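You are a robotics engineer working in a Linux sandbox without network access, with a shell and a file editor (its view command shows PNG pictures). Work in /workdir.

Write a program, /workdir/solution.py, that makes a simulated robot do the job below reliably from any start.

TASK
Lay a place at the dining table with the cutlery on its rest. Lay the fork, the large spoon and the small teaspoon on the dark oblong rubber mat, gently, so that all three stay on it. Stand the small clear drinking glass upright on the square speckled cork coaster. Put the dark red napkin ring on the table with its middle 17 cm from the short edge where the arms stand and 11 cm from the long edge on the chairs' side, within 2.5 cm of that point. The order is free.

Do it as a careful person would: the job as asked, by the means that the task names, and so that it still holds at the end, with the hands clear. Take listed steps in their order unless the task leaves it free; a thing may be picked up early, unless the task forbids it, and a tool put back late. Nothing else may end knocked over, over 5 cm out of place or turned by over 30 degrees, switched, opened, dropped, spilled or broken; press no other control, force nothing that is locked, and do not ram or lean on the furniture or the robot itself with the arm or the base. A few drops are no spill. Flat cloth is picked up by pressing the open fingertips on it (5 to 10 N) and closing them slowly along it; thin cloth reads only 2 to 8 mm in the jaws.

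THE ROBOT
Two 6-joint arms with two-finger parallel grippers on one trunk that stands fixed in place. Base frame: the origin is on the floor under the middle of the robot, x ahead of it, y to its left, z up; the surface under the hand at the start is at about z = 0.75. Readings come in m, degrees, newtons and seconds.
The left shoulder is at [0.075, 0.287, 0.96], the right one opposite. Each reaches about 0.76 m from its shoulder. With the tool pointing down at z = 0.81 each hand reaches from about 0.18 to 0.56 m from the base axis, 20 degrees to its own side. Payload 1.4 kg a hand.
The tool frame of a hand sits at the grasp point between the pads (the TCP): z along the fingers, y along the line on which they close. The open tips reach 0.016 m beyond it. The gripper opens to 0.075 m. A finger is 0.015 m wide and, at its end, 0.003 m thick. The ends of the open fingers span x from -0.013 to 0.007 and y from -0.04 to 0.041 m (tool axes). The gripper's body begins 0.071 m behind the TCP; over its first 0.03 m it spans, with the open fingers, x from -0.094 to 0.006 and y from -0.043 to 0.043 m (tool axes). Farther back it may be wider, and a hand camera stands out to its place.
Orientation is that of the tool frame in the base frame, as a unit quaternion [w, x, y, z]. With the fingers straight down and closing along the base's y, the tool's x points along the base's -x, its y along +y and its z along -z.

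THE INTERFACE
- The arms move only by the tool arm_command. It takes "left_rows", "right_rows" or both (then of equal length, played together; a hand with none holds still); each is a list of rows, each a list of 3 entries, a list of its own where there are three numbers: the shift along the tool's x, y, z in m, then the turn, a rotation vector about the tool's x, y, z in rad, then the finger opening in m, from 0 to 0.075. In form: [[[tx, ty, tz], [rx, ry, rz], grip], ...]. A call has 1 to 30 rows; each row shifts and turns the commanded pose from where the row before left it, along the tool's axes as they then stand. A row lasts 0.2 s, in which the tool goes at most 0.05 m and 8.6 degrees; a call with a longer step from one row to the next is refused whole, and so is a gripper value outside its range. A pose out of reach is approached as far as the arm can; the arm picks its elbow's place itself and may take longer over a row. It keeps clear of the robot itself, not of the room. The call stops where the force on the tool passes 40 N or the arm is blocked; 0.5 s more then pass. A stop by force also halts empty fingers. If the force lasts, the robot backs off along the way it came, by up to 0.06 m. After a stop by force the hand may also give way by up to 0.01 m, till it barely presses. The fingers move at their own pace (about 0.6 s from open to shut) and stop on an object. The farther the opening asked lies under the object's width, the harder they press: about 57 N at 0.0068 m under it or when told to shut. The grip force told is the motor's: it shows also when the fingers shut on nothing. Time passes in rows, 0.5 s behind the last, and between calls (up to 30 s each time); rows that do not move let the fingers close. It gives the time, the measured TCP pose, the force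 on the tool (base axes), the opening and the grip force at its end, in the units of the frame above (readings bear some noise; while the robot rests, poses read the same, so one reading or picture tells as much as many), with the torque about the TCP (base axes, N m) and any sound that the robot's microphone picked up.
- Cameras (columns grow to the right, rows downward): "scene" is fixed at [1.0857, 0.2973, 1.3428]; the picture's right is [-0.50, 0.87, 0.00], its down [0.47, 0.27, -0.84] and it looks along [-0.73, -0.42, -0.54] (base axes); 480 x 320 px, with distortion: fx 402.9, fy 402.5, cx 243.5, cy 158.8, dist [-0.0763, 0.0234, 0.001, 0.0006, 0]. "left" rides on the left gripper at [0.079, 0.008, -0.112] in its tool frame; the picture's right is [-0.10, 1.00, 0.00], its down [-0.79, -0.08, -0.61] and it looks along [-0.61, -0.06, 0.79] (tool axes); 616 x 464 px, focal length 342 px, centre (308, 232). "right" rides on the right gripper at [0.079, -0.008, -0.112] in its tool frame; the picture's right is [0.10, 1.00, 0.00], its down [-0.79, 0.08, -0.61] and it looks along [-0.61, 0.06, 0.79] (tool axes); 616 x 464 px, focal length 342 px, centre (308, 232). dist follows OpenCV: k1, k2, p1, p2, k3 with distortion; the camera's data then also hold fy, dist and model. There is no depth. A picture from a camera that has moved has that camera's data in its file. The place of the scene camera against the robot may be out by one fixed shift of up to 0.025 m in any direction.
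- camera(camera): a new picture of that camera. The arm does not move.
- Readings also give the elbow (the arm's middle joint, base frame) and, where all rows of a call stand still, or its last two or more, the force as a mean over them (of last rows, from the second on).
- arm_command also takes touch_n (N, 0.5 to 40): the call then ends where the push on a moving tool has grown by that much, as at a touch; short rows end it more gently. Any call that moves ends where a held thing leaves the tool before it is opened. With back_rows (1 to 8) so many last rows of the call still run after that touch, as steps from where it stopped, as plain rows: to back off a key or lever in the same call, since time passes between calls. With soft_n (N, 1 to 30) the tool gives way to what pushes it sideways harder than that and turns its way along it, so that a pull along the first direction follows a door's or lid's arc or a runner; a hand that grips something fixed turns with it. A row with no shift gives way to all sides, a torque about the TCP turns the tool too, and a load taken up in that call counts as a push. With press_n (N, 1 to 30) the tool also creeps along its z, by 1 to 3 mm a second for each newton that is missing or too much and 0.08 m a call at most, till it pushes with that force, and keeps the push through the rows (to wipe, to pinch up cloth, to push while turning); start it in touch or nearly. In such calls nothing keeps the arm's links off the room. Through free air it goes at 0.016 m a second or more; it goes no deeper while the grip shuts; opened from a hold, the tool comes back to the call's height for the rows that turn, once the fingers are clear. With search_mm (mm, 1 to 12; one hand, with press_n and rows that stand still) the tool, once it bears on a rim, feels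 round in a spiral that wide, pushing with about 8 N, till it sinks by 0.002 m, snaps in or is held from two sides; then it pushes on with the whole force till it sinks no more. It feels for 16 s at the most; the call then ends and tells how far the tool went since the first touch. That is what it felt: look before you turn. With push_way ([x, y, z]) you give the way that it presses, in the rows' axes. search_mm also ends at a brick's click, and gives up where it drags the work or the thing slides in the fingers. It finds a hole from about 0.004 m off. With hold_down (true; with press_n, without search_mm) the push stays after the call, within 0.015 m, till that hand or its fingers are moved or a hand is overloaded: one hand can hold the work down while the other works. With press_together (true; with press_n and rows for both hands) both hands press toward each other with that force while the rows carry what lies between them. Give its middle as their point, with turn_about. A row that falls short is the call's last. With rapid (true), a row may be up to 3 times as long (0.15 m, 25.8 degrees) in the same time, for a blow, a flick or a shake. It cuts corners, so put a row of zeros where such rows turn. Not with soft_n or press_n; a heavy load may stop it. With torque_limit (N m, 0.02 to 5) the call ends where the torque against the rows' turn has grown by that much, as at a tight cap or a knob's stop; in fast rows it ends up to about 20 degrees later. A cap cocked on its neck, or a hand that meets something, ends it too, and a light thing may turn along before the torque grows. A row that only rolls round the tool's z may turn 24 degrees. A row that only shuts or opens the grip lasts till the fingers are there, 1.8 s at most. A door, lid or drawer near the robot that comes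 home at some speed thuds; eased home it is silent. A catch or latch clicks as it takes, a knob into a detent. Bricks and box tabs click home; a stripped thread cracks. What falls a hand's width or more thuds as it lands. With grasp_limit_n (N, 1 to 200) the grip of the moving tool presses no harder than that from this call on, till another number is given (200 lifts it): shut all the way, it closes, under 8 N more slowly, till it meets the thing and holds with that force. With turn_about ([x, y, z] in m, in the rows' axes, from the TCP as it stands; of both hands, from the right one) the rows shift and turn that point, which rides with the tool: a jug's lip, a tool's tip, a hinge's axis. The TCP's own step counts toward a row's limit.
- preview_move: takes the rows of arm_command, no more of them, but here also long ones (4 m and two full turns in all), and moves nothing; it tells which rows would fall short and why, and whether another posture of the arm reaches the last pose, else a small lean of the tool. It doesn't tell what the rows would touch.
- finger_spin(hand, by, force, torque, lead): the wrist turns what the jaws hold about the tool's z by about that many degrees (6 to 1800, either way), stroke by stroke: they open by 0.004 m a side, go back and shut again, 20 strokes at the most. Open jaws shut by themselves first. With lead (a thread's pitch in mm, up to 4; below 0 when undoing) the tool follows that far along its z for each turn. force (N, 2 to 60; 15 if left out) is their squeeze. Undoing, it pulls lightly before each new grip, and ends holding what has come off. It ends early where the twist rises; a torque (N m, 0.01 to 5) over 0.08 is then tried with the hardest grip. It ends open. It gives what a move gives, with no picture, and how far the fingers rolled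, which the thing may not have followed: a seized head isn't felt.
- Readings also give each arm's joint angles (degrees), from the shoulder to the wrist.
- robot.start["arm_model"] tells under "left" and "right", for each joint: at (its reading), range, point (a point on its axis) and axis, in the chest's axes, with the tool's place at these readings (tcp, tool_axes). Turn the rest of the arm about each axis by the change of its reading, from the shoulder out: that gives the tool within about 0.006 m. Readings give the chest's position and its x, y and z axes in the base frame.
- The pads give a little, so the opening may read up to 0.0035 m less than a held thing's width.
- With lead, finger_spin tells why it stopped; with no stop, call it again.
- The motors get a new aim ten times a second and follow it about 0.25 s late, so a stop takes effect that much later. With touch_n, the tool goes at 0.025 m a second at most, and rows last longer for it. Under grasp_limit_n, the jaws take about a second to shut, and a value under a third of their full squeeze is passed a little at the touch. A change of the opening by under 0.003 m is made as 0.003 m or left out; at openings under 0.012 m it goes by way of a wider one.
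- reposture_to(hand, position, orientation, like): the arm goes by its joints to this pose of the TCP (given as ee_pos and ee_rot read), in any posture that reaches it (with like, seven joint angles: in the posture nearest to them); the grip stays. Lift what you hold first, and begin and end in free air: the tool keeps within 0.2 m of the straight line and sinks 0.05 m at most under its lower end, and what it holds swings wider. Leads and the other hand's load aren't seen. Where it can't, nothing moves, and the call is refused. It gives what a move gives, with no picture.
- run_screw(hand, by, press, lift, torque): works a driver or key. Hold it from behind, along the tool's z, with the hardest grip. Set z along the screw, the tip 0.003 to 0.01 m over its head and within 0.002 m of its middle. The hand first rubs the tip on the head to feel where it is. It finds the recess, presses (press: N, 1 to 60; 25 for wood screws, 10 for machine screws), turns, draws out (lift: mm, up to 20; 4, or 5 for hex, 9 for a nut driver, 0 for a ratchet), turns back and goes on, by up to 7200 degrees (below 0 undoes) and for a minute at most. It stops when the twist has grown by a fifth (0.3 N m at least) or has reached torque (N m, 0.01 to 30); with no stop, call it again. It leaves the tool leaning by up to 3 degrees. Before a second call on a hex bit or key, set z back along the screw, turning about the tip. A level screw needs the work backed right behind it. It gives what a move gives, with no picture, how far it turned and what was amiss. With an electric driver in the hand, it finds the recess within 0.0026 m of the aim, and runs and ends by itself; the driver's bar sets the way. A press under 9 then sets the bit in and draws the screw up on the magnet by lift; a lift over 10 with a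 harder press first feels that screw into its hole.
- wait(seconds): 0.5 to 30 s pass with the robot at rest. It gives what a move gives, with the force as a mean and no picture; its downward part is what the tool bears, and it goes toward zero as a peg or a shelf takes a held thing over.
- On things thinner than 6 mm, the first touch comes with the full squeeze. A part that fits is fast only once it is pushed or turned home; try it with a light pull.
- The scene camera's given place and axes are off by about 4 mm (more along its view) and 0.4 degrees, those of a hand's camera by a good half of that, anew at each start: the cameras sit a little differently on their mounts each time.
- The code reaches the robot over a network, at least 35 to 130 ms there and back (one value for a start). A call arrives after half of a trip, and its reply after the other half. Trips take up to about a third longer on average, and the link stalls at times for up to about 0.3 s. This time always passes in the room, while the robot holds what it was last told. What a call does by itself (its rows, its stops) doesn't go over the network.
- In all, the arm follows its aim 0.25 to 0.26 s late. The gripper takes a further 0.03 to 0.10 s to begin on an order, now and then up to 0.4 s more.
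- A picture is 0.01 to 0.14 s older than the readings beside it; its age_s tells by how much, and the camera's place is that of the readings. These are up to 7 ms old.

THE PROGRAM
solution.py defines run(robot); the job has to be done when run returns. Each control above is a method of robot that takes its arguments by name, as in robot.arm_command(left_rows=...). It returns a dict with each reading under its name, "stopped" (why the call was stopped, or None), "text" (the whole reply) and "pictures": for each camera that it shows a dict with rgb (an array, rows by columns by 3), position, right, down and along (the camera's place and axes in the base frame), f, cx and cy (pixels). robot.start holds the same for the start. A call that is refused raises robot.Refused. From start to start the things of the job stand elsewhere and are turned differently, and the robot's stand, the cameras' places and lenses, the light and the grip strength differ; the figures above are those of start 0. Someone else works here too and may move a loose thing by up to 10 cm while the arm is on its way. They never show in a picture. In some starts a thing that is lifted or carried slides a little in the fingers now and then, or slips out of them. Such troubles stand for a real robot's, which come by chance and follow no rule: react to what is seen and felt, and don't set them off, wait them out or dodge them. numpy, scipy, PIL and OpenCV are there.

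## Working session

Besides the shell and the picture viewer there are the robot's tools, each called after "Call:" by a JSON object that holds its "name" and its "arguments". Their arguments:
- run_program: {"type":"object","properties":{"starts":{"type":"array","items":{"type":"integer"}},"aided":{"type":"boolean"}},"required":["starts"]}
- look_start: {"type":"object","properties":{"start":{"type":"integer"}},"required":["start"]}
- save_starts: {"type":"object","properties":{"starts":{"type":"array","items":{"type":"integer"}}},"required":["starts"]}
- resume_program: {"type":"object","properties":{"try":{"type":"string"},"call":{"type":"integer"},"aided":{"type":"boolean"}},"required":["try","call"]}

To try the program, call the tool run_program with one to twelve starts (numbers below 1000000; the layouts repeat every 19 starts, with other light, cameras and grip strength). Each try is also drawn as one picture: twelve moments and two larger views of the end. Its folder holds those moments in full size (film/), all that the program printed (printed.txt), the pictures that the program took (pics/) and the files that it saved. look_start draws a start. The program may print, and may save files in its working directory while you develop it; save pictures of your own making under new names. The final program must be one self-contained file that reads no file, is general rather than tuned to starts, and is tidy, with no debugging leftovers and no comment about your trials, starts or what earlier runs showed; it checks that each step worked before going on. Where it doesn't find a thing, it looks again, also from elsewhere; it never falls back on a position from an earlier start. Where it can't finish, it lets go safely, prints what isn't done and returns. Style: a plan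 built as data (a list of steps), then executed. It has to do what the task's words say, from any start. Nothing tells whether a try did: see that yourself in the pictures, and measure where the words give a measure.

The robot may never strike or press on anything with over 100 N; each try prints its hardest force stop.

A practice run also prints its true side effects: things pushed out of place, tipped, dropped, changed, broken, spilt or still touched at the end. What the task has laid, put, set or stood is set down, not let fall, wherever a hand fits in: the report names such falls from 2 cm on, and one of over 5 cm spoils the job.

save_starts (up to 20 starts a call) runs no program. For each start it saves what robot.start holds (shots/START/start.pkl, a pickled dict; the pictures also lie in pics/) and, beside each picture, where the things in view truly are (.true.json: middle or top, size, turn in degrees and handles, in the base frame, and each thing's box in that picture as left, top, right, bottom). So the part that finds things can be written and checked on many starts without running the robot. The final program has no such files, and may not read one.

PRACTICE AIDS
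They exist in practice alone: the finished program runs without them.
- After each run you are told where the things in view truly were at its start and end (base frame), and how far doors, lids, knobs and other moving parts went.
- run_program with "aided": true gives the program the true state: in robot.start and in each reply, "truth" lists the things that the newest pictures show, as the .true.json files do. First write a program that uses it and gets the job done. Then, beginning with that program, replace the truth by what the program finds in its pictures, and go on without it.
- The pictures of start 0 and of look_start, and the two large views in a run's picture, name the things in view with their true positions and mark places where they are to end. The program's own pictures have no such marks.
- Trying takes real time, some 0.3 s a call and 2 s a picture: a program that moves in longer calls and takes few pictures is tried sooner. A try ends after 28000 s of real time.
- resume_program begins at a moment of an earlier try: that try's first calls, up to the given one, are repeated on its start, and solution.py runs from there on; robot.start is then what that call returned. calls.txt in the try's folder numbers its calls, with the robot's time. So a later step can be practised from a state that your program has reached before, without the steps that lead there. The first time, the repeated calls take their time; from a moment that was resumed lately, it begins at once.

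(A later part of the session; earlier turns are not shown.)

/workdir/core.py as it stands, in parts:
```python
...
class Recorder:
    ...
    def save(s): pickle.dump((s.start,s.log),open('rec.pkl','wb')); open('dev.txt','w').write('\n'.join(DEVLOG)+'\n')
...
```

Call:
{"name": "run_program", "arguments": {"starts": [138,139,140,141,142,143,144,145,146,147]}}

```text
start 138: the program ran to its end; ended at 405 s after 323 calls; force stops 0; side effects: none; picture: runs/029_start138/film.png
truly, at the start (base frame, m): table fork middle [0.4, -0.12, 0.752], turned -180.0 degrees; drip mat middle [0.42, -0.02, 0.756], turned 90.0 degrees; table spoon middle [0.4, -0.18, 0.753], turned 180.0 degrees; teaspoon middle [0.45, 0.08, 0.752], turned 180.0 degrees; napkin ring middle [0.518, 0.181, 0.765], turned 9.0 degrees; left table setting top [0.57, -0.13, 0.75], turned 90.0 degrees; juice glass middle [0.602, 0.115, 0.793], turned -68.0 degrees; coaster middle [0.291, 0.119, 0.753], turned -142.0 degrees; vitamin tablet middle [0.34, 0.28, 0.757], turned 0.0 degrees; vitamin tablet middle [0.32, 0.28, 0.757], turned 0.0 degrees; vitamin dish middle [0.32, 0.28, 0.757], turned 0.0 degrees; mon lid middle [0.39, 0.376, 0.772], turned to -0.0 degrees (shut 0.0, open 110.0); tue lid middle [0.42, 0.376, 0.772], turned to -0.0 degrees (shut 0.0, open 110.0); wed lid middle [0.45, 0.376, 0.772], turned to -0.0 degrees (shut 0.0, open 110.0); thu lid middle [0.48, 0.376, 0.772], turned to -0.0 degrees (shut 0.0, open 110.0); salt shaker middle [0.6, 0.25, 0.792], turned 0.0 degrees
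truly, at the end (base frame, m): table fork middle [0.422, 0.011, 0.764], turned 180.0 degrees; drip mat middle [0.42, -0.02, 0.756], turned 90.0 degrees; table spoon middle [0.413, -0.047, 0.765], turned -180.0 degrees; teaspoon middle [0.452, -0.016, 0.764], turned 180.0 degrees; napkin ring middle [0.414, -0.197, 0.765], turned 9.0 degrees; left table setting top [0.57, -0.13, 0.75], turned 90.0 degrees; juice glass middle [0.293, 0.116, 0.799], turned -87.0 degrees; coaster middle [0.292, 0.119, 0.753], turned -142.0 degrees; vitamin tablet middle [0.3, 0.28, 0.757], turned 0.0 degrees; vitamin tablet middle [0.32, 0.28, 0.757], turned 0.0 degrees; vitamin dish middle [0.32, 0.28, 0.757], turned 0.0 degrees; vitamin tablet middle [0.34, 0.28, 0.757], turned 0.0 degrees; mon lid middle [0.39, 0.376, 0.772], turned to -0.0 degrees (shut 0.0, open 110.0); tue lid middle [0.42, 0.376, 0.772], turned to -0.0 degrees (shut 0.0, open 110.0); wed lid middle [0.45, 0.376, 0.772], turned to -0.0 degrees (shut 0.0, open 110.0); thu lid middle [0.48, 0.376, 0.772], turned to -0.0 degrees (shut 0.0, open 110.0)
truly, parts that move: mon lid turns from 0 (shut) to 110 (open) degrees: -0 at the start, -0 to -0 on the way, -0 at the end; tue lid turns from 0 (shut) to 110 (open) degrees: -0 at the start, -0 to -0 on the way, -0 at the end; wed lid turns from 0 (shut) to 110 (open) degrees: -0 at the start, -0 to -0 on the way, -0 at the end; thu lid turns from 0 (shut) to 110 (open) degrees: -0 at the start, -0 to -0 on the way, -0 at the end; fri lid turns from 0 (shut) to 110 (open) degrees: -0 at the start, -0 to -0 on the way, -0 at the end; sat lid turns from 0 (shut) to 110 (open) degrees: -0 at the start, -0 to -0 on the way, -0 at the end; sun lid turns from 0 (shut) to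 110 (open) degrees: -0 at the start, -0 to -0 on the way, -0 at the end
Trying again: the spoon is not to be seen where it was.

start 139: the program ran to its end; ended at 332 s after 270 calls; force stops 0; side effects: none; picture: runs/029_start139/film.png
truly, at the start (base frame, m): table fork middle [0.4, -0.07, 0.752], turned -180.0 degrees; drip mat middle [0.42, 0.03, 0.756], turned 90.0 degrees; table spoon middle [0.4, -0.13, 0.753], turned 180.0 degrees; teaspoon middle [0.427, 0.251, 0.752], turned 72.0 degrees; napkin ring middle [0.517, 0.224, 0.765], turned 159.0 degrees; left table setting top [0.57, -0.08, 0.75], turned 90.0 degrees; juice glass middle [0.633, 0.198, 0.793], turned -24.0 degrees; coaster middle [0.311, 0.215, 0.753], turned 105.0 degrees; vitamin tablet middle [0.34, 0.33, 0.757], turned 0.0 degrees; vitamin tablet middle [0.32, 0.33, 0.757], turned 0.0 degrees; vitamin dish middle [0.32, 0.33, 0.757], turned 0.0 degrees; vitamin tablet middle [0.3, 0.33, 0.757], turned 0.0 degrees; mon lid middle [0.39, 0.426, 0.772], turned to -0.0 degrees (shut 0.0, open 110.0); tue lid middle [0.42, 0.426, 0.772], turned to -0.0 degrees (shut 0.0, open 110.0); wed lid middle [0.45, 0.426, 0.772], turned to -0.0 degrees (shut 0.0, open 110.0); thu lid middle [0.48, 0.426, 0.772], turned to -0.0 degrees (shut 0.0, open 110.0)
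truly, at the end (base frame, m): table fork middle [0.421, 0.062, 0.764], turned 179.0 degrees; drip mat middle [0.42, 0.03, 0.756], turned 90.0 degrees; table spoon middle [0.414, 0.003, 0.765], turned -180.0 degrees; teaspoon middle [0.403, 0.033, 0.764], turned 0.0 degrees; napkin ring middle [0.422, -0.149, 0.765], turned 140.0 degrees; left table setting top [0.57, -0.08, 0.75], turned 90.0 degrees; juice glass middle [0.313, 0.215, 0.799], turned 26.0 degrees; coaster middle [0.311, 0.215, 0.753], turned 105.0 degrees; vitamin tablet middle [0.3, 0.33, 0.757], turned 0.0 degrees; vitamin tablet middle [0.32, 0.33, 0.757], turned 0.0 degrees; vitamin dish middle [0.32, 0.33, 0.757], turned 0.0 degrees; vitamin tablet middle [0.34, 0.33, 0.757], turned 0.0 degrees; mon lid middle [0.39, 0.426, 0.772], turned to -0.0 degrees (shut 0.0, open 110.0); tue lid middle [0.42, 0.426, 0.772], turned to -0.0 degrees (shut 0.0, open 110.0); wed lid middle [0.45, 0.426, 0.772], turned to -0.0 degrees (shut 0.0, open 110.0); thu lid middle [0.48, 0.426, 0.772], turned to -0.0 degrees (shut 0.0, open 110.0)
truly, parts that move: mon lid turns from 0 (shut) to 110 (open) degrees: -0 at the start, -0 to -0 on the way, -0 at the end; tue lid turns from 0 (shut) to 110 (open) degrees: -0 at the start, -0 to -0 on the way, -0 at the end; wed lid turns from 0 (shut) to 110 (open) degrees: -0 at the start, -0 to -0 on the way, -0 at the end; thu lid turns from 0 (shut) to 110 (open) degrees: -0 at the start, -0 to -0 on the way, -0 at the end; fri lid turns from 0 (shut) to 110 (open) degrees: -0 at the start, -0 to -0 on the way, -0 at the end; sat lid turns from 0 (shut) to 110 (open) degrees: -0 at the start, -0 to -0 on the way, -0 at the end; sun lid turns from 0 (shut) to 110 (open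) degrees: -0 at the start, -0 to -0 on the way, -0 at the end

start 140: the program ran to its end; ended at 412 s after 341 calls; force stops 0; side effects: none; picture: runs/029_start140/film.png
truly, at the start (base frame, m): table fork middle [0.4, -0.17, 0.752], turned -180.0 degrees; drip mat middle [0.42, -0.07, 0.756], turned 90.0 degrees; table spoon middle [0.4, -0.23, 0.753], turned 180.0 degrees; teaspoon middle [0.475, 0.046, 0.752], turned 9.0 degrees; napkin ring middle [0.414, 0.127, 0.765], turned -106.0 degrees; left table setting top [0.57, -0.18, 0.75], turned 90.0 degrees; juice glass middle [0.498, 0.122, 0.793], turned 77.0 degrees; coaster middle [0.326, 0.119, 0.753], turned 5.0 degrees; vitamin tablet middle [0.32, 0.23, 0.757], turned 0.0 degrees; vitamin tablet middle [0.34, 0.23, 0.757], turned 0.0 degrees; vitamin tablet middle [0.3, 0.23, 0.757], turned 0.0 degrees; vitamin dish middle [0.32, 0.23, 0.757], turned 0.0 degrees; mon lid middle [0.39, 0.326, 0.772], turned to -0.0 degrees (shut 0.0, open 110.0); tue lid middle [0.42, 0.326, 0.772], turned to -0.0 degrees (shut 0.0, open 110.0); wed lid middle [0.45, 0.326, 0.772], turned to -0.0 degrees (shut 0.0, open 110.0); thu lid middle [0.48, 0.326, 0.772], turned to -0.0 degrees (shut 0.0, open 110.0)
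truly, at the end (base frame, m): table fork middle [0.418, -0.038, 0.764], turned 180.0 degrees; drip mat middle [0.42, -0.07, 0.756], turned 90.0 degrees; table spoon middle [0.413, -0.097, 0.765], turned -179.0 degrees; teaspoon middle [0.4, -0.066, 0.764], turned 1.0 degrees; napkin ring middle [0.419, -0.248, 0.765], turned -105.0 degrees; left table setting top [0.57, -0.18, 0.75], turned 90.0 degrees; juice glass middle [0.326, 0.116, 0.799], turned 77.0 degrees; coaster middle [0.326, 0.119, 0.753], turned 5.0 degrees; vitamin tablet middle [0.3, 0.23, 0.757], turned 0.0 degrees; vitamin tablet middle [0.32, 0.23, 0.757], turned 0.0 degrees; vitamin dish middle [0.32, 0.23, 0.757], turned 0.0 degrees; mon lid middle [0.39, 0.326, 0.772], turned to -0.0 degrees (shut 0.0, open 110.0); vitamin tablet middle [0.34, 0.23, 0.757], turned 0.0 degrees; tue lid middle [0.42, 0.326, 0.772], turned to -0.0 degrees (shut 0.0, open 110.0); wed lid middle [0.45, 0.326, 0.772], turned to -0.0 degrees (shut 0.0, open 110.0); thu lid middle [0.48, 0.326, 0.772], turned to -0.0 degrees (shut 0.0, open 110.0)
truly, parts that move: mon lid turns from 0 (shut) to 110 (open) degrees: -0 at the start, -0 to -0 on the way, -0 at the end; tue lid turns from 0 (shut) to 110 (open) degrees: -0 at the start, -0 to -0 on the way, -0 at the end; wed lid turns from 0 (shut) to 110 (open) degrees: -0 at the start, -0 to -0 on the way, -0 at the end; thu lid turns from 0 (shut) to 110 (open) degrees: -0 at the start, -0 to -0 on the way, -0 at the end; sat lid turns from 0 (shut) to 110 (open) degrees: -0 at the start, -0 to -0 on the way, -0 at the end; fri lid turns from 0 (shut) to 110 (open) degrees: -0 at the start, -0 to -0 on the way, -0 at the end; sun lid turns from 0 (shut) to 110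 (open) degrees: -0 at the start, -0 to -0 on the way, -0 at the end
Trying again: the spoon has been moved.
Trying again: the spoon is not to be seen where it was.
Looking round again: the spoon is not to be seen where it was.

start 141: the program ran to its end; ended at 348 s after 270 calls; force stops 0; side effects: none; picture: runs/029_start141/film.png
truly, at the start (base frame, m): table fork middle [0.35, -0.12, 0.752], turned -180.0 degrees; drip mat middle [0.37, -0.02, 0.756], turned 90.0 degrees; table spoon middle [0.35, -0.18, 0.753], turned 180.0 degrees; teaspoon middle [0.4, 0.08, 0.752], turned 180.0 degrees; napkin ring middle [0.45, 0.177, 0.765], turned -136.0 degrees; left table setting top [0.52, -0.13, 0.75], turned 90.0 degrees; juice glass middle [0.541, 0.15, 0.793], turned 40.0 degrees; coaster middle [0.242, 0.132, 0.753], turned 170.0 degrees; vitamin tablet middle [0.29, 0.28, 0.757], turned 0.0 degrees; vitamin tablet middle [0.27, 0.28, 0.757], turned 0.0 degrees; vitamin dish middle [0.27, 0.28, 0.757], turned 0.0 degrees; mon lid middle [0.34, 0.376, 0.772], turned to -0.0 degrees (shut 0.0, open 110.0); salt shaker middle [0.55, 0.25, 0.792], turned 0.0 degrees; tue lid middle [0.37, 0.376, 0.772], turned to -0.0 degrees (shut 0.0, open 110.0); wed lid middle [0.4, 0.376, 0.772], turned to -0.0 degrees (shut 0.0, open 110.0); thu lid middle [0.43, 0.376, 0.772], turned to -0.0 degrees (shut 0.0, open 110.0)
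truly, at the end (base frame, m): table fork middle [0.371, 0.015, 0.764], turned 180.0 degrees; drip mat middle [0.37, -0.02, 0.756], turned 90.0 degrees; table spoon middle [0.349, -0.044, 0.765], turned -180.0 degrees; teaspoon middle [0.388, -0.015, 0.764], turned 180.0 degrees; napkin ring middle [0.373, -0.2, 0.765], turned -167.0 degrees; left table setting top [0.52, -0.13, 0.75], turned 90.0 degrees; juice glass middle [0.243, 0.13, 0.799], turned 17.0 degrees; coaster middle [0.242, 0.132, 0.753], turned 170.0 degrees; vitamin tablet middle [0.27, 0.28, 0.757], turned 0.0 degrees; vitamin tablet middle [0.25, 0.28, 0.757], turned 0.0 degrees; vitamin tablet middle [0.29, 0.28, 0.757], turned 0.0 degrees; vitamin dish middle [0.27, 0.28, 0.757], turned 0.0 degrees; mon lid middle [0.34, 0.376, 0.772], turned to -0.0 degrees (shut 0.0, open 110.0); tue lid middle [0.37, 0.376, 0.772], turned to -0.0 degrees (shut 0.0, open 110.0); wed lid middle [0.4, 0.376, 0.772], turned to -0.0 degrees (shut 0.0, open 110.0); thu lid middle [0.43, 0.376, 0.772], turned to -0.0 degrees (shut 0.0, open 110.0)
truly, parts that move: mon lid turns from 0 (shut) to 110 (open) degrees: -0 at the start, -0 to -0 on the way, -0 at the end; tue lid turns from 0 (shut) to 110 (open) degrees: -0 at the start, -0 to -0 on the way, -0 at the end; wed lid turns from 0 (shut) to 110 (open) degrees: -0 at the start, -0 to -0 on the way, -0 at the end; thu lid turns from 0 (shut) to 110 (open) degrees: -0 at the start, -0 to -0 on the way, -0 at the end; fri lid turns from 0 (shut) to 110 (open) degrees: -0 at the start, -0 to -0 on the way, -0 at the end; sat lid turns from 0 (shut) to 110 (open) degrees: -0 at the start, -0 to -0 on the way, -0 at the end; sun lid turns from 0 (shut) to 110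 (open) degrees: -0 at the start, -0 to -0 on the way, -0 at the end
Trying again: the spoon has been moved.

start 142: the program ran to its end; ended at 328 s after 264 calls; force stops 0; side effects: none; picture: runs/029_start142/film.png
truly, at the start (base frame, m): table fork middle [0.4, -0.07, 0.752], turned -180.0 degrees; drip mat middle [0.42, 0.03, 0.756], turned 90.0 degrees; table spoon middle [0.4, -0.13, 0.753], turned -180.0 degrees; teaspoon middle [0.402, 0.128, 0.752], turned -178.0 degrees; napkin ring middle [0.474, 0.266, 0.765], turned -174.0 degrees; left table setting top [0.57, -0.08, 0.75], turned 90.0 degrees; juice glass middle [0.625, 0.162, 0.793], turned 65.0 degrees; coaster middle [0.287, 0.22, 0.753], turned -109.0 degrees; vitamin tablet middle [0.34, 0.33, 0.757], turned 0.0 degrees; vitamin tablet middle [0.32, 0.33, 0.757], turned 0.0 degrees; vitamin dish middle [0.32, 0.33, 0.757], turned 0.0 degrees; mon lid middle [0.39, 0.427, 0.772], turned to -0.0 degrees (shut 0.0, open 110.0); tue lid middle [0.42, 0.427, 0.772], turned to -0.0 degrees (shut 0.0, open 110.0); wed lid middle [0.45, 0.427, 0.772], turned to -0.0 degrees (shut 0.0, open 110.0); salt shaker middle [0.6, 0.3, 0.792], turned 0.0 degrees; thu lid middle [0.48, 0.427, 0.772], turned to -0.0 degrees (shut 0.0, open 110.0)
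truly, at the end (base frame, m): table fork middle [0.42, 0.062, 0.764], turned -180.0 degrees; drip mat middle [0.42, 0.03, 0.756], turned 90.0 degrees; table spoon middle [0.415, 0.005, 0.765], turned -180.0 degrees; teaspoon middle [0.459, 0.031, 0.764], turned 180.0 degrees; napkin ring middle [0.422, -0.146, 0.765], turned 82.0 degrees; left table setting top [0.57, -0.08, 0.75], turned 90.0 degrees; juice glass middle [0.287, 0.217, 0.799], turned 24.0 degrees; coaster middle [0.288, 0.219, 0.753], turned -109.0 degrees; vitamin tablet middle [0.3, 0.33, 0.757], turned 0.0 degrees; vitamin tablet middle [0.32, 0.33, 0.757], turned 0.0 degrees; vitamin dish middle [0.32, 0.33, 0.757], turned 0.0 degrees; vitamin tablet middle [0.34, 0.33, 0.757], turned 0.0 degrees; mon lid middle [0.39, 0.427, 0.772], turned to -0.0 degrees (shut 0.0, open 110.0); tue lid middle [0.42, 0.427, 0.772], turned to -0.0 degrees (shut 0.0, open 110.0); wed lid middle [0.45, 0.427, 0.772], turned to -0.0 degrees (shut 0.0, open 110.0); thu lid middle [0.48, 0.427, 0.772], turned to -0.0 degrees (shut 0.0, open 110.0)
truly, parts that move: mon lid turns from 0 (shut) to 110 (open) degrees: -0 at the start, -0 to -0 on the way, -0 at the end; tue lid turns from 0 (shut) to 110 (open) degrees: -0 at the start, -0 to -0 on the way, -0 at the end; wed lid turns from 0 (shut) to 110 (open) degrees: -0 at the start, -0 to -0 on the way, -0 at the end; thu lid turns from 0 (shut) to 110 (open) degrees: -0 at the start, -0 to -0 on the way, -0 at the end; fri lid turns from 0 (shut) to 110 (open) degrees: -0 at the start, -0 to -0 on the way, -0 at the end; sat lid turns from 0 (shut) to 110 (open) degrees: -0 at the start, -0 to -0 on the way, -0 at the end; sun lid turns from 0 (shut) to 110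 (open) degrees: -0 at the start, -0 to -0 on the way, -0 at the end

start 143: the program ran to its end; ended at 349 s after 265 calls; force stops 0; side effects: none; picture: runs/029_start143/film.png
truly, at the start (base frame, m): table fork middle [0.4, -0.07, 0.752], turned -180.0 degrees; drip mat middle [0.42, 0.03, 0.756], turned 90.0 degrees; table spoon middle [0.4, -0.13, 0.753], turned 180.0 degrees; teaspoon middle [0.529, 0.226, 0.752], turned -175.0 degrees; napkin ring middle [0.414, 0.192, 0.765], turned 8.0 degrees; left table setting top [0.57, -0.08, 0.75], turned 90.0 degrees; juice glass middle [0.607, 0.102, 0.793], turned -21.0 degrees; coaster middle [0.293, 0.191, 0.753], turned -45.0 degrees; vitamin tablet middle [0.34, 0.33, 0.757], turned 0.0 degrees; vitamin tablet middle [0.32, 0.33, 0.757], turned 0.0 degrees; vitamin dish middle [0.32, 0.33, 0.757], turned 0.0 degrees; vitamin tablet middle [0.3, 0.33, 0.757], turned 0.0 degrees; mon lid middle [0.39, 0.426, 0.772], turned to -0.0 degrees (shut 0.0, open 110.0); tue lid middle [0.42, 0.426, 0.772], turned to -0.0 degrees (shut 0.0, open 110.0); wed lid middle [0.45, 0.426, 0.772], turned to -0.0 degrees (shut 0.0, open 110.0); salt shaker middle [0.6, 0.3, 0.792], turned 0.0 degrees
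truly, at the end (base frame, m): table fork middle [0.423, 0.063, 0.764], turned 179.0 degrees; drip mat middle [0.42, 0.03, 0.756], turned 90.0 degrees; table spoon middle [0.414, 0.002, 0.765], turned -180.0 degrees; teaspoon middle [0.444, 0.034, 0.764], turned 180.0 degrees; napkin ring middle [0.424, -0.144, 0.765], turned 9.0 degrees; left table setting top [0.57, -0.08, 0.75], turned 90.0 degrees; juice glass middle [0.299, 0.185, 0.799], turned -30.0 degrees; coaster middle [0.294, 0.19, 0.753], turned -45.0 degrees; vitamin tablet middle [0.3, 0.33, 0.757], turned 0.0 degrees; vitamin tablet middle [0.32, 0.33, 0.757], turned 0.0 degrees; vitamin dish middle [0.32, 0.33, 0.757], turned 0.0 degrees; vitamin tablet middle [0.34, 0.33, 0.757], turned 0.0 degrees; mon lid middle [0.39, 0.426, 0.772], turned to -0.0 degrees (shut 0.0, open 110.0); tue lid middle [0.42, 0.426, 0.772], turned to -0.0 degrees (shut 0.0, open 110.0); wed lid middle [0.45, 0.426, 0.772], turned to -0.0 degrees (shut 0.0, open 110.0); thu lid middle [0.48, 0.426, 0.772], turned to -0.0 degrees (shut 0.0, open 110.0)
truly, parts that move: mon lid turns from 0 (shut) to 110 (open) degrees: -0 at the start, -0 to -0 on the way, -0 at the end; tue lid turns from 0 (shut) to 110 (open) degrees: -0 at the start, -0 to -0 on the way, -0 at the end; wed lid turns from 0 (shut) to 110 (open) degrees: -0 at the start, -0 to -0 on the way, -0 at the end; thu lid turns from 0 (shut) to 110 (open) degrees: -0 at the start, -0 to -0 on the way, -0 at the end; fri lid turns from 0 (shut) to 110 (open) degrees: -0 at the start, -0 to -0 on the way, -0 at the end; sat lid turns from 0 (shut) to 110 (open) degrees: -0 at the start, -0 to -0 on the way, -0 at the end; sun lid turns from 0 (shut) to 110 (open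) degrees: -0 at the start, -0 to -0 on the way, -0 at the end

start 144: the program ran to its end; ended at 399 s after 303 calls; force stops 0; side effects: none; picture: runs/029_start144/film.png
truly, at the start (base frame, m): table fork middle [0.4, -0.12, 0.752], turned -180.0 degrees; drip mat middle [0.42, -0.02, 0.756], turned 90.0 degrees; table spoon middle [0.4, -0.18, 0.753], turned 180.0 degrees; teaspoon middle [0.37, 0.072, 0.752], turned 4.0 degrees; napkin ring middle [0.526, 0.164, 0.765], turned -145.0 degrees; left table setting top [0.57, -0.13, 0.75], turned 90.0 degrees; juice glass middle [0.607, -0.011, 0.793], turned -50.0 degrees; coaster middle [0.411, 0.167, 0.753], turned 162.0 degrees; vitamin tablet middle [0.32, 0.28, 0.757], turned 0.0 degrees; vitamin tablet middle [0.3, 0.28, 0.757], turned 0.0 degrees; vitamin tablet middle [0.34, 0.28, 0.757], turned 0.0 degrees; vitamin dish middle [0.32, 0.28, 0.757], turned 0.0 degrees; mon lid middle [0.39, 0.376, 0.772], turned to -0.0 degrees (shut 0.0, open 110.0); tue lid middle [0.42, 0.376, 0.772], turned to -0.0 degrees (shut 0.0, open 110.0); wed lid middle [0.45, 0.376, 0.772], turned to -0.0 degrees (shut 0.0, open 110.0); salt shaker middle [0.6, 0.25, 0.792], turned 0.0 degrees
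truly, at the end (base frame, m): table fork middle [0.416, 0.013, 0.764], turned -180.0 degrees; drip mat middle [0.42, -0.02, 0.756], turned 90.0 degrees; table spoon middle [0.413, -0.045, 0.765], turned -179.0 degrees; teaspoon middle [0.436, -0.016, 0.764], turned 0.0 degrees; napkin ring middle [0.418, -0.196, 0.765], turned -115.0 degrees; left table setting top [0.57, -0.13, 0.75], turned 90.0 degrees; juice glass middle [0.412, 0.173, 0.799], turned -1.0 degrees; coaster middle [0.411, 0.167, 0.753], turned 162.0 degrees; vitamin tablet middle [0.3, 0.28, 0.757], turned 0.0 degrees; vitamin tablet middle [0.32, 0.28, 0.757], turned 0.0 degrees; vitamin dish middle [0.32, 0.28, 0.757], turned 0.0 degrees; vitamin tablet middle [0.34, 0.28, 0.757], turned 0.0 degrees; mon lid middle [0.39, 0.376, 0.772], turned to -0.0 degrees (shut 0.0, open 110.0); tue lid middle [0.42, 0.376, 0.772], turned to -0.0 degrees (shut 0.0, open 110.0); wed lid middle [0.45, 0.376, 0.772], turned to -0.0 degrees (shut 0.0, open 110.0); thu lid middle [0.48, 0.376, 0.772], turned to -0.0 degrees (shut 0.0, open 110.0)
truly, parts that move: mon lid turns from 0 (shut) to 110 (open) degrees: -0 at the start, -0 to -0 on the way, -0 at the end; tue lid turns from 0 (shut) to 110 (open) degrees: -0 at the start, -0 to -0 on the way, -0 at the end; wed lid turns from 0 (shut) to 110 (open) degrees: -0 at the start, -0 to -0 on the way, -0 at the end; thu lid turns from 0 (shut) to 110 (open) degrees: -0 at the start, -0 to -0 on the way, -0 at the end; sat lid turns from 0 (shut) to 110 (open) degrees: -0 at the start, -0 to -0 on the way, -0 at the end; fri lid turns from 0 (shut) to 110 (open) degrees: -0 at the start, -0 to -0 on the way, -0 at the end; sun lid turns from 0 (shut) to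 110 (open) degrees: -0 at the start, -0 to -0 on the way, -0 at the end
Trying again: the teaspoon is not to be seen where it was.

start 145: the program ran to its end; ended at 349 s after 275 calls; force stops 0; side effects: none; picture: runs/029_start145/film.png
truly, at the start (base frame, m): table fork middle [0.35, -0.12, 0.752], turned -180.0 degrees; drip mat middle [0.37, -0.02, 0.756], turned 90.0 degrees; table spoon middle [0.35, -0.18, 0.753], turned 180.0 degrees; teaspoon middle [0.426, 0.078, 0.752], turned 1.0 degrees; napkin ring middle [0.47, 0.137, 0.765], turned 21.0 degrees; left table setting top [0.52, -0.13, 0.75], turned 90.0 degrees; juice glass middle [0.55, 0.116, 0.793], turned 83.0 degrees; coaster middle [0.248, 0.142, 0.753], turned 71.0 degrees; vitamin tablet middle [0.29, 0.28, 0.757], turned 0.0 degrees; vitamin tablet middle [0.27, 0.28, 0.757], turned 0.0 degrees; vitamin dish middle [0.27, 0.28, 0.757], turned 0.0 degrees; salt shaker middle [0.55, 0.25, 0.792], turned 0.0 degrees; mon lid middle [0.34, 0.376, 0.772], turned to -0.0 degrees (shut 0.0, open 110.0); tue lid middle [0.37, 0.376, 0.772], turned to -0.0 degrees (shut 0.0, open 110.0); wed lid middle [0.4, 0.376, 0.772], turned to -0.0 degrees (shut 0.0, open 110.0); thu lid middle [0.43, 0.376, 0.772], turned to -0.0 degrees (shut 0.0, open 110.0)
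truly, at the end (base frame, m): table fork middle [0.368, 0.012, 0.764], turned -180.0 degrees; drip mat middle [0.37, -0.02, 0.756], turned 90.0 degrees; table spoon middle [0.36, -0.048, 0.765], turned -180.0 degrees; teaspoon middle [0.348, -0.014, 0.764], turned 0.0 degrees; napkin ring middle [0.376, -0.191, 0.765], turned 60.0 degrees; left table setting top [0.52, -0.13, 0.75], turned 90.0 degrees; juice glass middle [0.248, 0.14, 0.799], turned 27.0 degrees; coaster middle [0.248, 0.142, 0.753], turned 71.0 degrees; vitamin tablet middle [0.25, 0.28, 0.757], turned 0.0 degrees; vitamin tablet middle [0.27, 0.28, 0.757], turned 0.0 degrees; vitamin dish middle [0.27, 0.28, 0.757], turned 0.0 degrees; vitamin tablet middle [0.29, 0.28, 0.757], turned 0.0 degrees; mon lid middle [0.34, 0.376, 0.772], turned to -0.0 degrees (shut 0.0, open 110.0); tue lid middle [0.37, 0.376, 0.772], turned to -0.0 degrees (shut 0.0, open 110.0); wed lid middle [0.4, 0.376, 0.772], turned to -0.0 degrees (shut 0.0, open 110.0); thu lid middle [0.43, 0.376, 0.772], turned to -0.0 degrees (shut 0.0, open 110.0)
truly, parts that move: mon lid turns from 0 (shut) to 110 (open) degrees: -0 at the start, -0 to -0 on the way, -0 at the end; tue lid turns from 0 (shut) to 110 (open) degrees: -0 at the start, -0 to -0 on the way, -0 at the end; wed lid turns from 0 (shut) to 110 (open) degrees: -0 at the start, -0 to -0 on the way, -0 at the end; thu lid turns from 0 (shut) to 110 (open) degrees: -0 at the start, -0 to -0 on the way, -0 at the end; fri lid turns from 0 (shut) to 110 (open) degrees: -0 at the start, -0 to -0 on the way, -0 at the end; sat lid turns from 0 (shut) to 110 (open) degrees: -0 at the start, -0 to -0 on the way, -0 at the end; sun lid turns from 0 (shut) to 110 (open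) degrees: -0 at the start, -0 to -0 on the way, -0 at the end

start 146: the program ran to its end; ended at 355 s after 278 calls; force stops 0; side effects: none; picture: runs/029_start146/film.png
truly, at the start (base frame, m): table fork middle [0.4, -0.07, 0.752], turned -180.0 degrees; drip mat middle [0.42, 0.03, 0.756], turned 90.0 degrees; table spoon middle [0.4, -0.13, 0.753], turned 180.0 degrees; teaspoon middle [0.489, 0.135, 0.752], turned 9.0 degrees; napkin ring middle [0.476, 0.223, 0.765], turned 168.0 degrees; left table setting top [0.57, -0.08, 0.75], turned 90.0 degrees; juice glass middle [0.701, 0.141, 0.793], turned -76.0 degrees; coaster middle [0.329, 0.221, 0.753], turned -72.0 degrees; vitamin tablet middle [0.3, 0.33, 0.757], turned 0.0 degrees; vitamin tablet middle [0.32, 0.33, 0.757], turned 0.0 degrees; vitamin dish middle [0.32, 0.33, 0.757], turned 0.0 degrees; vitamin tablet middle [0.34, 0.33, 0.757], turned 0.0 degrees; mon lid middle [0.39, 0.426, 0.772], turned to -0.0 degrees (shut 0.0, open 110.0); tue lid middle [0.42, 0.426, 0.772], turned to -0.0 degrees (shut 0.0, open 110.0); wed lid middle [0.45, 0.426, 0.772], turned to -0.0 degrees (shut 0.0, open 110.0); salt shaker middle [0.6, 0.3, 0.792], turned 0.0 degrees
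truly, at the end (base frame, m): table fork middle [0.423, 0.063, 0.764], turned 179.0 degrees; drip mat middle [0.42, 0.03, 0.756], turned 90.0 degrees; table spoon middle [0.413, 0.003, 0.765], turned -180.0 degrees; teaspoon middle [0.404, 0.036, 0.764], turned 0.0 degrees; napkin ring middle [0.423, -0.145, 0.765], turned 167.0 degrees; left table setting top [0.57, -0.08, 0.75], turned 90.0 degrees; juice glass middle [0.336, 0.221, 0.799], turned -113.0 degrees; coaster middle [0.33, 0.221, 0.753], turned -72.0 degrees; vitamin tablet middle [0.3, 0.33, 0.757], turned 0.0 degrees; vitamin tablet middle [0.32, 0.33, 0.757], turned 0.0 degrees; vitamin dish middle [0.32, 0.33, 0.757], turned 0.0 degrees; vitamin tablet middle [0.34, 0.33, 0.757], turned 0.0 degrees; mon lid middle [0.39, 0.426, 0.772], turned to -0.0 degrees (shut 0.0, open 110.0); tue lid middle [0.42, 0.426, 0.772], turned to -0.0 degrees (shut 0.0, open 110.0); wed lid middle [0.45, 0.426, 0.772], turned to -0.0 degrees (shut 0.0, open 110.0); thu lid middle [0.48, 0.426, 0.772], turned to -0.0 degrees (shut 0.0, open 110.0)
truly, parts that move: mon lid turns from 0 (shut) to 110 (open) degrees: -0 at the start, -0 to -0 on the way, -0 at the end; tue lid turns from 0 (shut) to 110 (open) degrees: -0 at the start, -0 to -0 on the way, -0 at the end; wed lid turns from 0 (shut) to 110 (open) degrees: -0 at the start, -0 to -0 on the way, -0 at the end; thu lid turns from 0 (shut) to 110 (open) degrees: -0 at the start, -0 to -0 on the way, -0 at the end; sat lid turns from 0 (shut) to 110 (open) degrees: -0 at the start, -0 to -0 on the way, -0 at the end; fri lid turns from 0 (shut) to 110 (open) degrees: -0 at the start, -0 to -0 on the way, -0 at the end; sun lid turns from 0 (shut) to 110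 (open) degrees: -0 at the start, -0 to -0 on the way, -0 at the end
Trying again: the fork has been moved.

start 147: the program ran to its end; ended at 323 s after 264 calls; force stops 0; side effects: none; picture: runs/029_start147/film.png
truly, at the start (base frame, m): table fork middle [0.35, -0.07, 0.752], turned -180.0 degrees; drip mat middle [0.37, 0.03, 0.756], turned 90.0 degrees; table spoon middle [0.35, -0.13, 0.753], turned 180.0 degrees; teaspoon middle [0.487, 0.174, 0.752], turned 44.0 degrees; napkin ring middle [0.4, 0.332, 0.765], turned -55.0 degrees; left table setting top [0.52, -0.08, 0.75], turned 90.0 degrees; juice glass middle [0.601, 0.151, 0.793], turned 100.0 degrees; coaster middle [0.298, 0.225, 0.753], turned 15.0 degrees; vitamin dish middle [0.27, 0.33, 0.757], turned 0.0 degrees; mon lid middle [0.34, 0.426, 0.772], turned to -0.0 degrees (shut 0.0, open 110.0); tue lid middle [0.37, 0.426, 0.772], turned to -0.0 degrees (shut 0.0, open 110.0); salt shaker middle [0.55, 0.3, 0.792], turned 0.0 degrees; wed lid middle [0.4, 0.426, 0.772], turned to -0.0 degrees (shut 0.0, open 110.0); thu lid middle [0.43, 0.426, 0.772], turned to -0.0 degrees (shut 0.0, open 110.0); fri lid middle [0.46, 0.426, 0.772], turned to -0.0 degrees (shut 0.0, open 110.0); vitamin organizer middle [0.43, 0.43, 0.76], turned 0.0 degrees
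truly, at the end (base frame, m): table fork middle [0.372, 0.063, 0.764], turned 180.0 degrees; drip mat middle [0.37, 0.03, 0.756], turned 90.0 degrees; table spoon middle [0.363, 0.003, 0.765], turned -180.0 degrees; teaspoon middle [0.353, 0.037, 0.764], turned 0.0 degrees; napkin ring middle [0.371, -0.145, 0.765], turned 157.0 degrees; left table setting top [0.52, -0.08, 0.75], turned 90.0 degrees; juice glass middle [0.297, 0.228, 0.799], turned 180.0 degrees; coaster middle [0.298, 0.225, 0.753], turned 15.0 degrees; vitamin tablet middle [0.27, 0.33, 0.757], turned 0.0 degrees; vitamin tablet middle [0.29, 0.33, 0.757], turned 0.0 degrees; vitamin tablet middle [0.25, 0.33, 0.757], turned 0.0 degrees; vitamin dish middle [0.27, 0.33, 0.757], turned 0.0 degrees; mon lid middle [0.34, 0.426, 0.772], turned to -0.0 degrees (shut 0.0, open 110.0); tue lid middle [0.37, 0.426, 0.772], turned to -0.0 degrees (shut 0.0, open 110.0); wed lid middle [0.4, 0.426, 0.772], turned to -0.0 degrees (shut 0.0, open 110.0); thu lid middle [0.43, 0.426, 0.772], turned to -0.0 degrees (shut 0.0, open 110.0)
truly, parts that move: mon lid turns from 0 (shut) to 110 (open) degrees: -0 at the start, -0 to -0 on the way, -0 at the end; tue lid turns from 0 (shut) to 110 (open) degrees: -0 at the start, -0 to -0 on the way, -0 at the end; wed lid turns from 0 (shut) to 110 (open) degrees: -0 at the start, -0 to -0 on the way, -0 at the end; thu lid turns from 0 (shut) to 110 (open) degrees: -0 at the start, -0 to -0 on the way, -0 at the end; fri lid turns from 0 (shut) to 110 (open) degrees: -0 at the start, -0 to -0 on the way, -0 at the end; sun lid turns from 0 (shut) to 110 (open) degrees: -0 at the start, -0 to -0 on the way, -0 at the end; sat lid turns from 0 (shut) to 110 (open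) degrees: -0 at the start, -0 to -0 on the way, -0 at the end
```

```bash
cd /workdir && md5sum solution.py && ls runs/029_start140 runs/029_start140/film | head -30; head -5 runs/029_start140/calls.txt | cut -c1-200; grep -i -c "stop\|slip\|left the\|thud\|refus" runs/02[89]_*/calls.txt; grep -i -h "stop\|slip\|left the\|thud\|refus" runs/02[89]_*/calls.txt | cut -c1-200 | head; for r in runs/02[89]_*; do [ -s $r/printed.txt ] && echo "$r: $(tr '\n' ' ' < $r/printed.txt)"; done
python3 - <<'EOF'
import glob
from PIL import Image, ImageDraw
runs=sorted(glob.glob('runs/02[89]_*'))
W,H=330,230
sheet=Image.new('RGB',(W*5,H*4))
for i,r in enumerate(runs):
    fs=sorted(glob.glob(r+'/film/*'))
    fs=[f for f in fs if Image.open(f).size==Image.open(fs[0]).size]
    im=Image.open(fs[min(11,len(fs)-1)]).convert('RGB');w,h=im.size
    im=im.crop((int(w*.22),int(h*.12),int(w*.88),int(h*.80))).resize((W,H),Image.LANCZOS)
    ImageDraw.Draw(im).text((4,4),r[-3:],fill=(255,255,0));sheet.paste(im,(i%5*W,i//5*H))
sheet.save('v/ends.png')
EOF
```

```text
c51683ed788e14a939d65b50b2bf2c0c  solution.py
runs/029_start140:
calls.txt
film
film.png
pics
printed.txt
solution.py

runs/029_start140/film:
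00_0s.png
01_19s.png
02_46s.png
03_88s.png
04_111s.png
05_133s.png
06_167s.png
07_199s.png
08_249s.png
09_295s.png
10_370s.png
11_412s.png
1 0.2 s preview_move
2 2.5 s arm_command
3 2.7 s preview_move
4 4.3 s arm_command
5 5.3 s wait
runs/028_start129/calls.txt:0
runs/028_start130/calls.txt:0
runs/028_start131/calls.txt:0
runs/028_start132/calls.txt:0
runs/028_start133/calls.txt:0
runs/028_start134/calls.txt:0
runs/028_start135/calls.txt:0
runs/028_start136/calls.txt:0
runs/028_start137/calls.txt:0
runs/029_start138/calls.txt:0
runs/029_start139/calls.txt:0
runs/029_start140/calls.txt:0
runs/029_start141/calls.txt:0
runs/029_start142/calls.txt:0
runs/029_start143/calls.txt:0
runs/029_start144/calls.txt:0
runs/029_start145/calls.txt:0
runs/029_start146/calls.txt:0
runs/029_start147/calls.txt:0
runs/028_start130: Trying again: the ring has been moved. Looking round again: the coaster is not to be seen where it was. 
runs/028_start131: Trying again: the fork has been moved. 
runs/028_start136: Trying again: the glass has been moved. 
runs/029_start138: Trying again: the spoon is not to be seen where it was. 
runs/029_start140: Trying again: the spoon has been moved. Trying again: the spoon is not to be seen where it was. Looking round again: the spoon is not to be seen where it was. 
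runs/029_start141: Trying again: the spoon has been moved. 
runs/029_start144: Trying again: the teaspoon is not to be seen where it was. 
runs/029_start146: Trying again: the fork has been moved. 
```

View /workdir/v/ends.png

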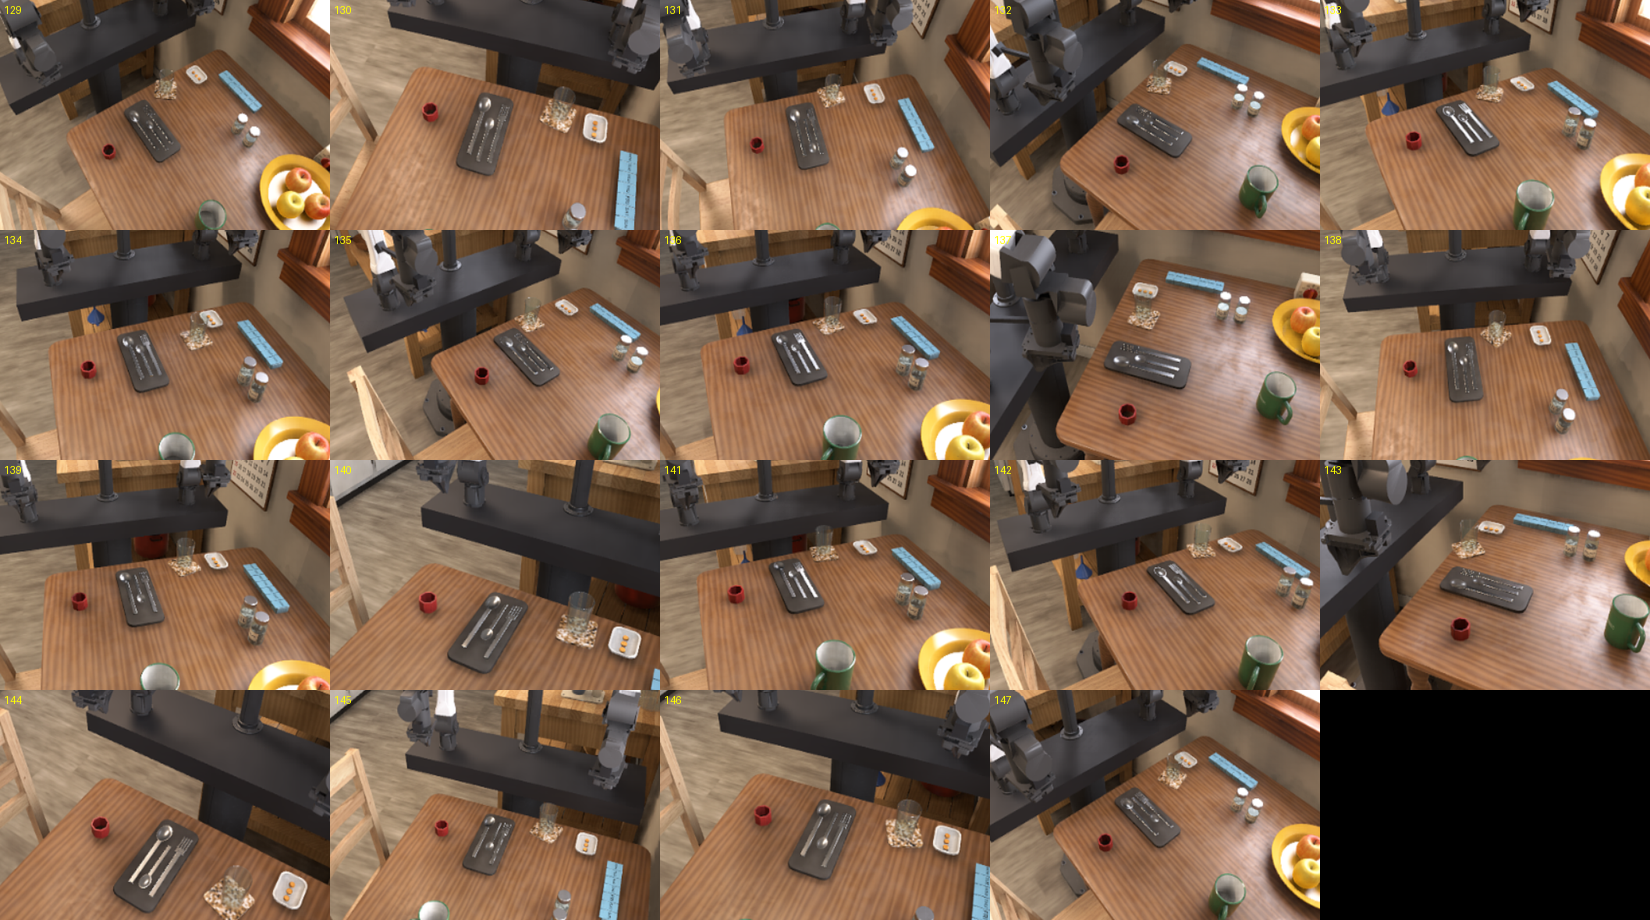

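View /workdir/runs/029_start140/film.png

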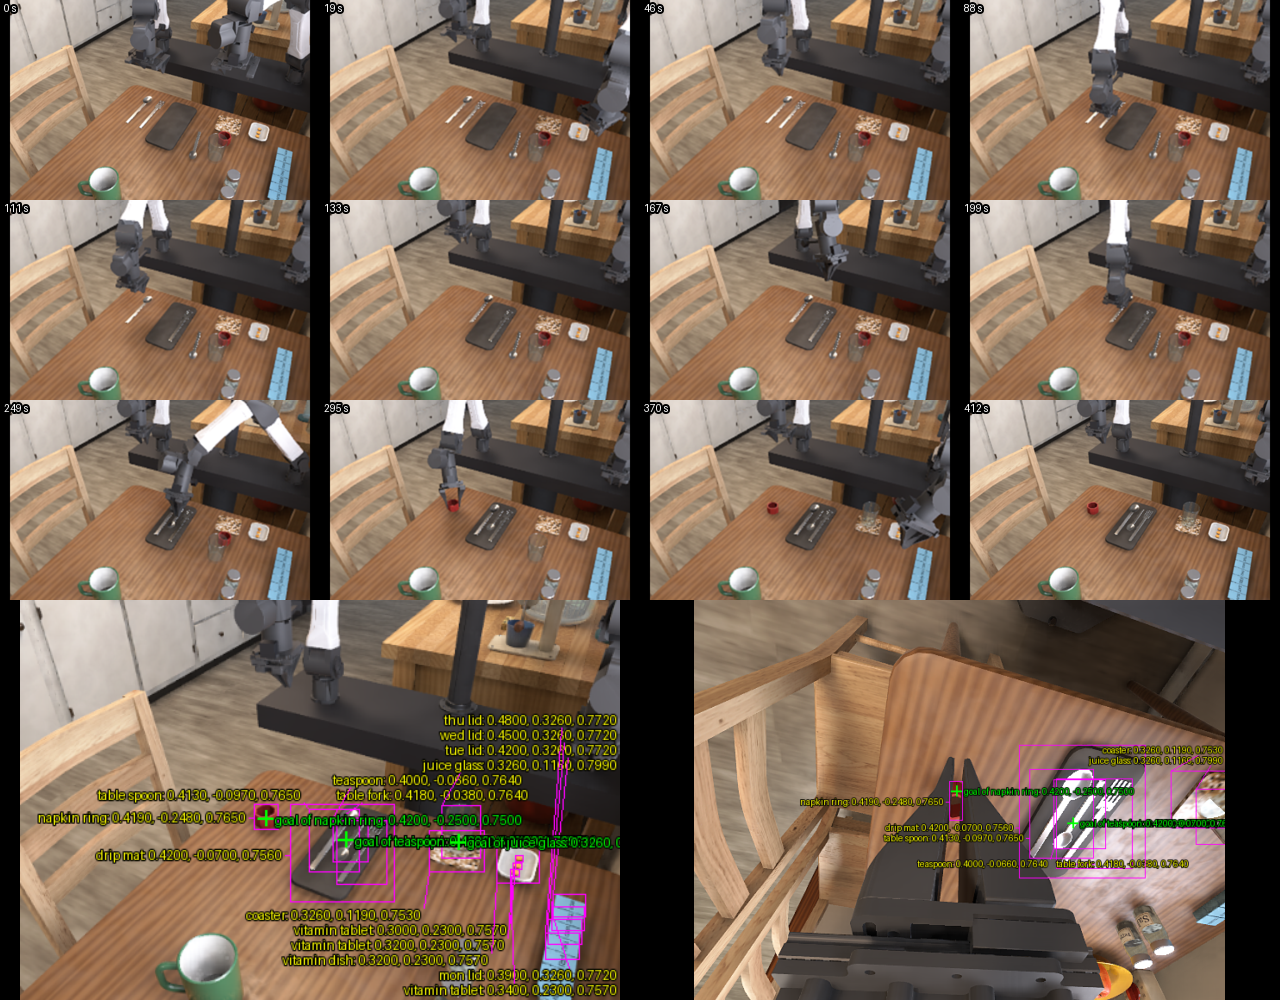

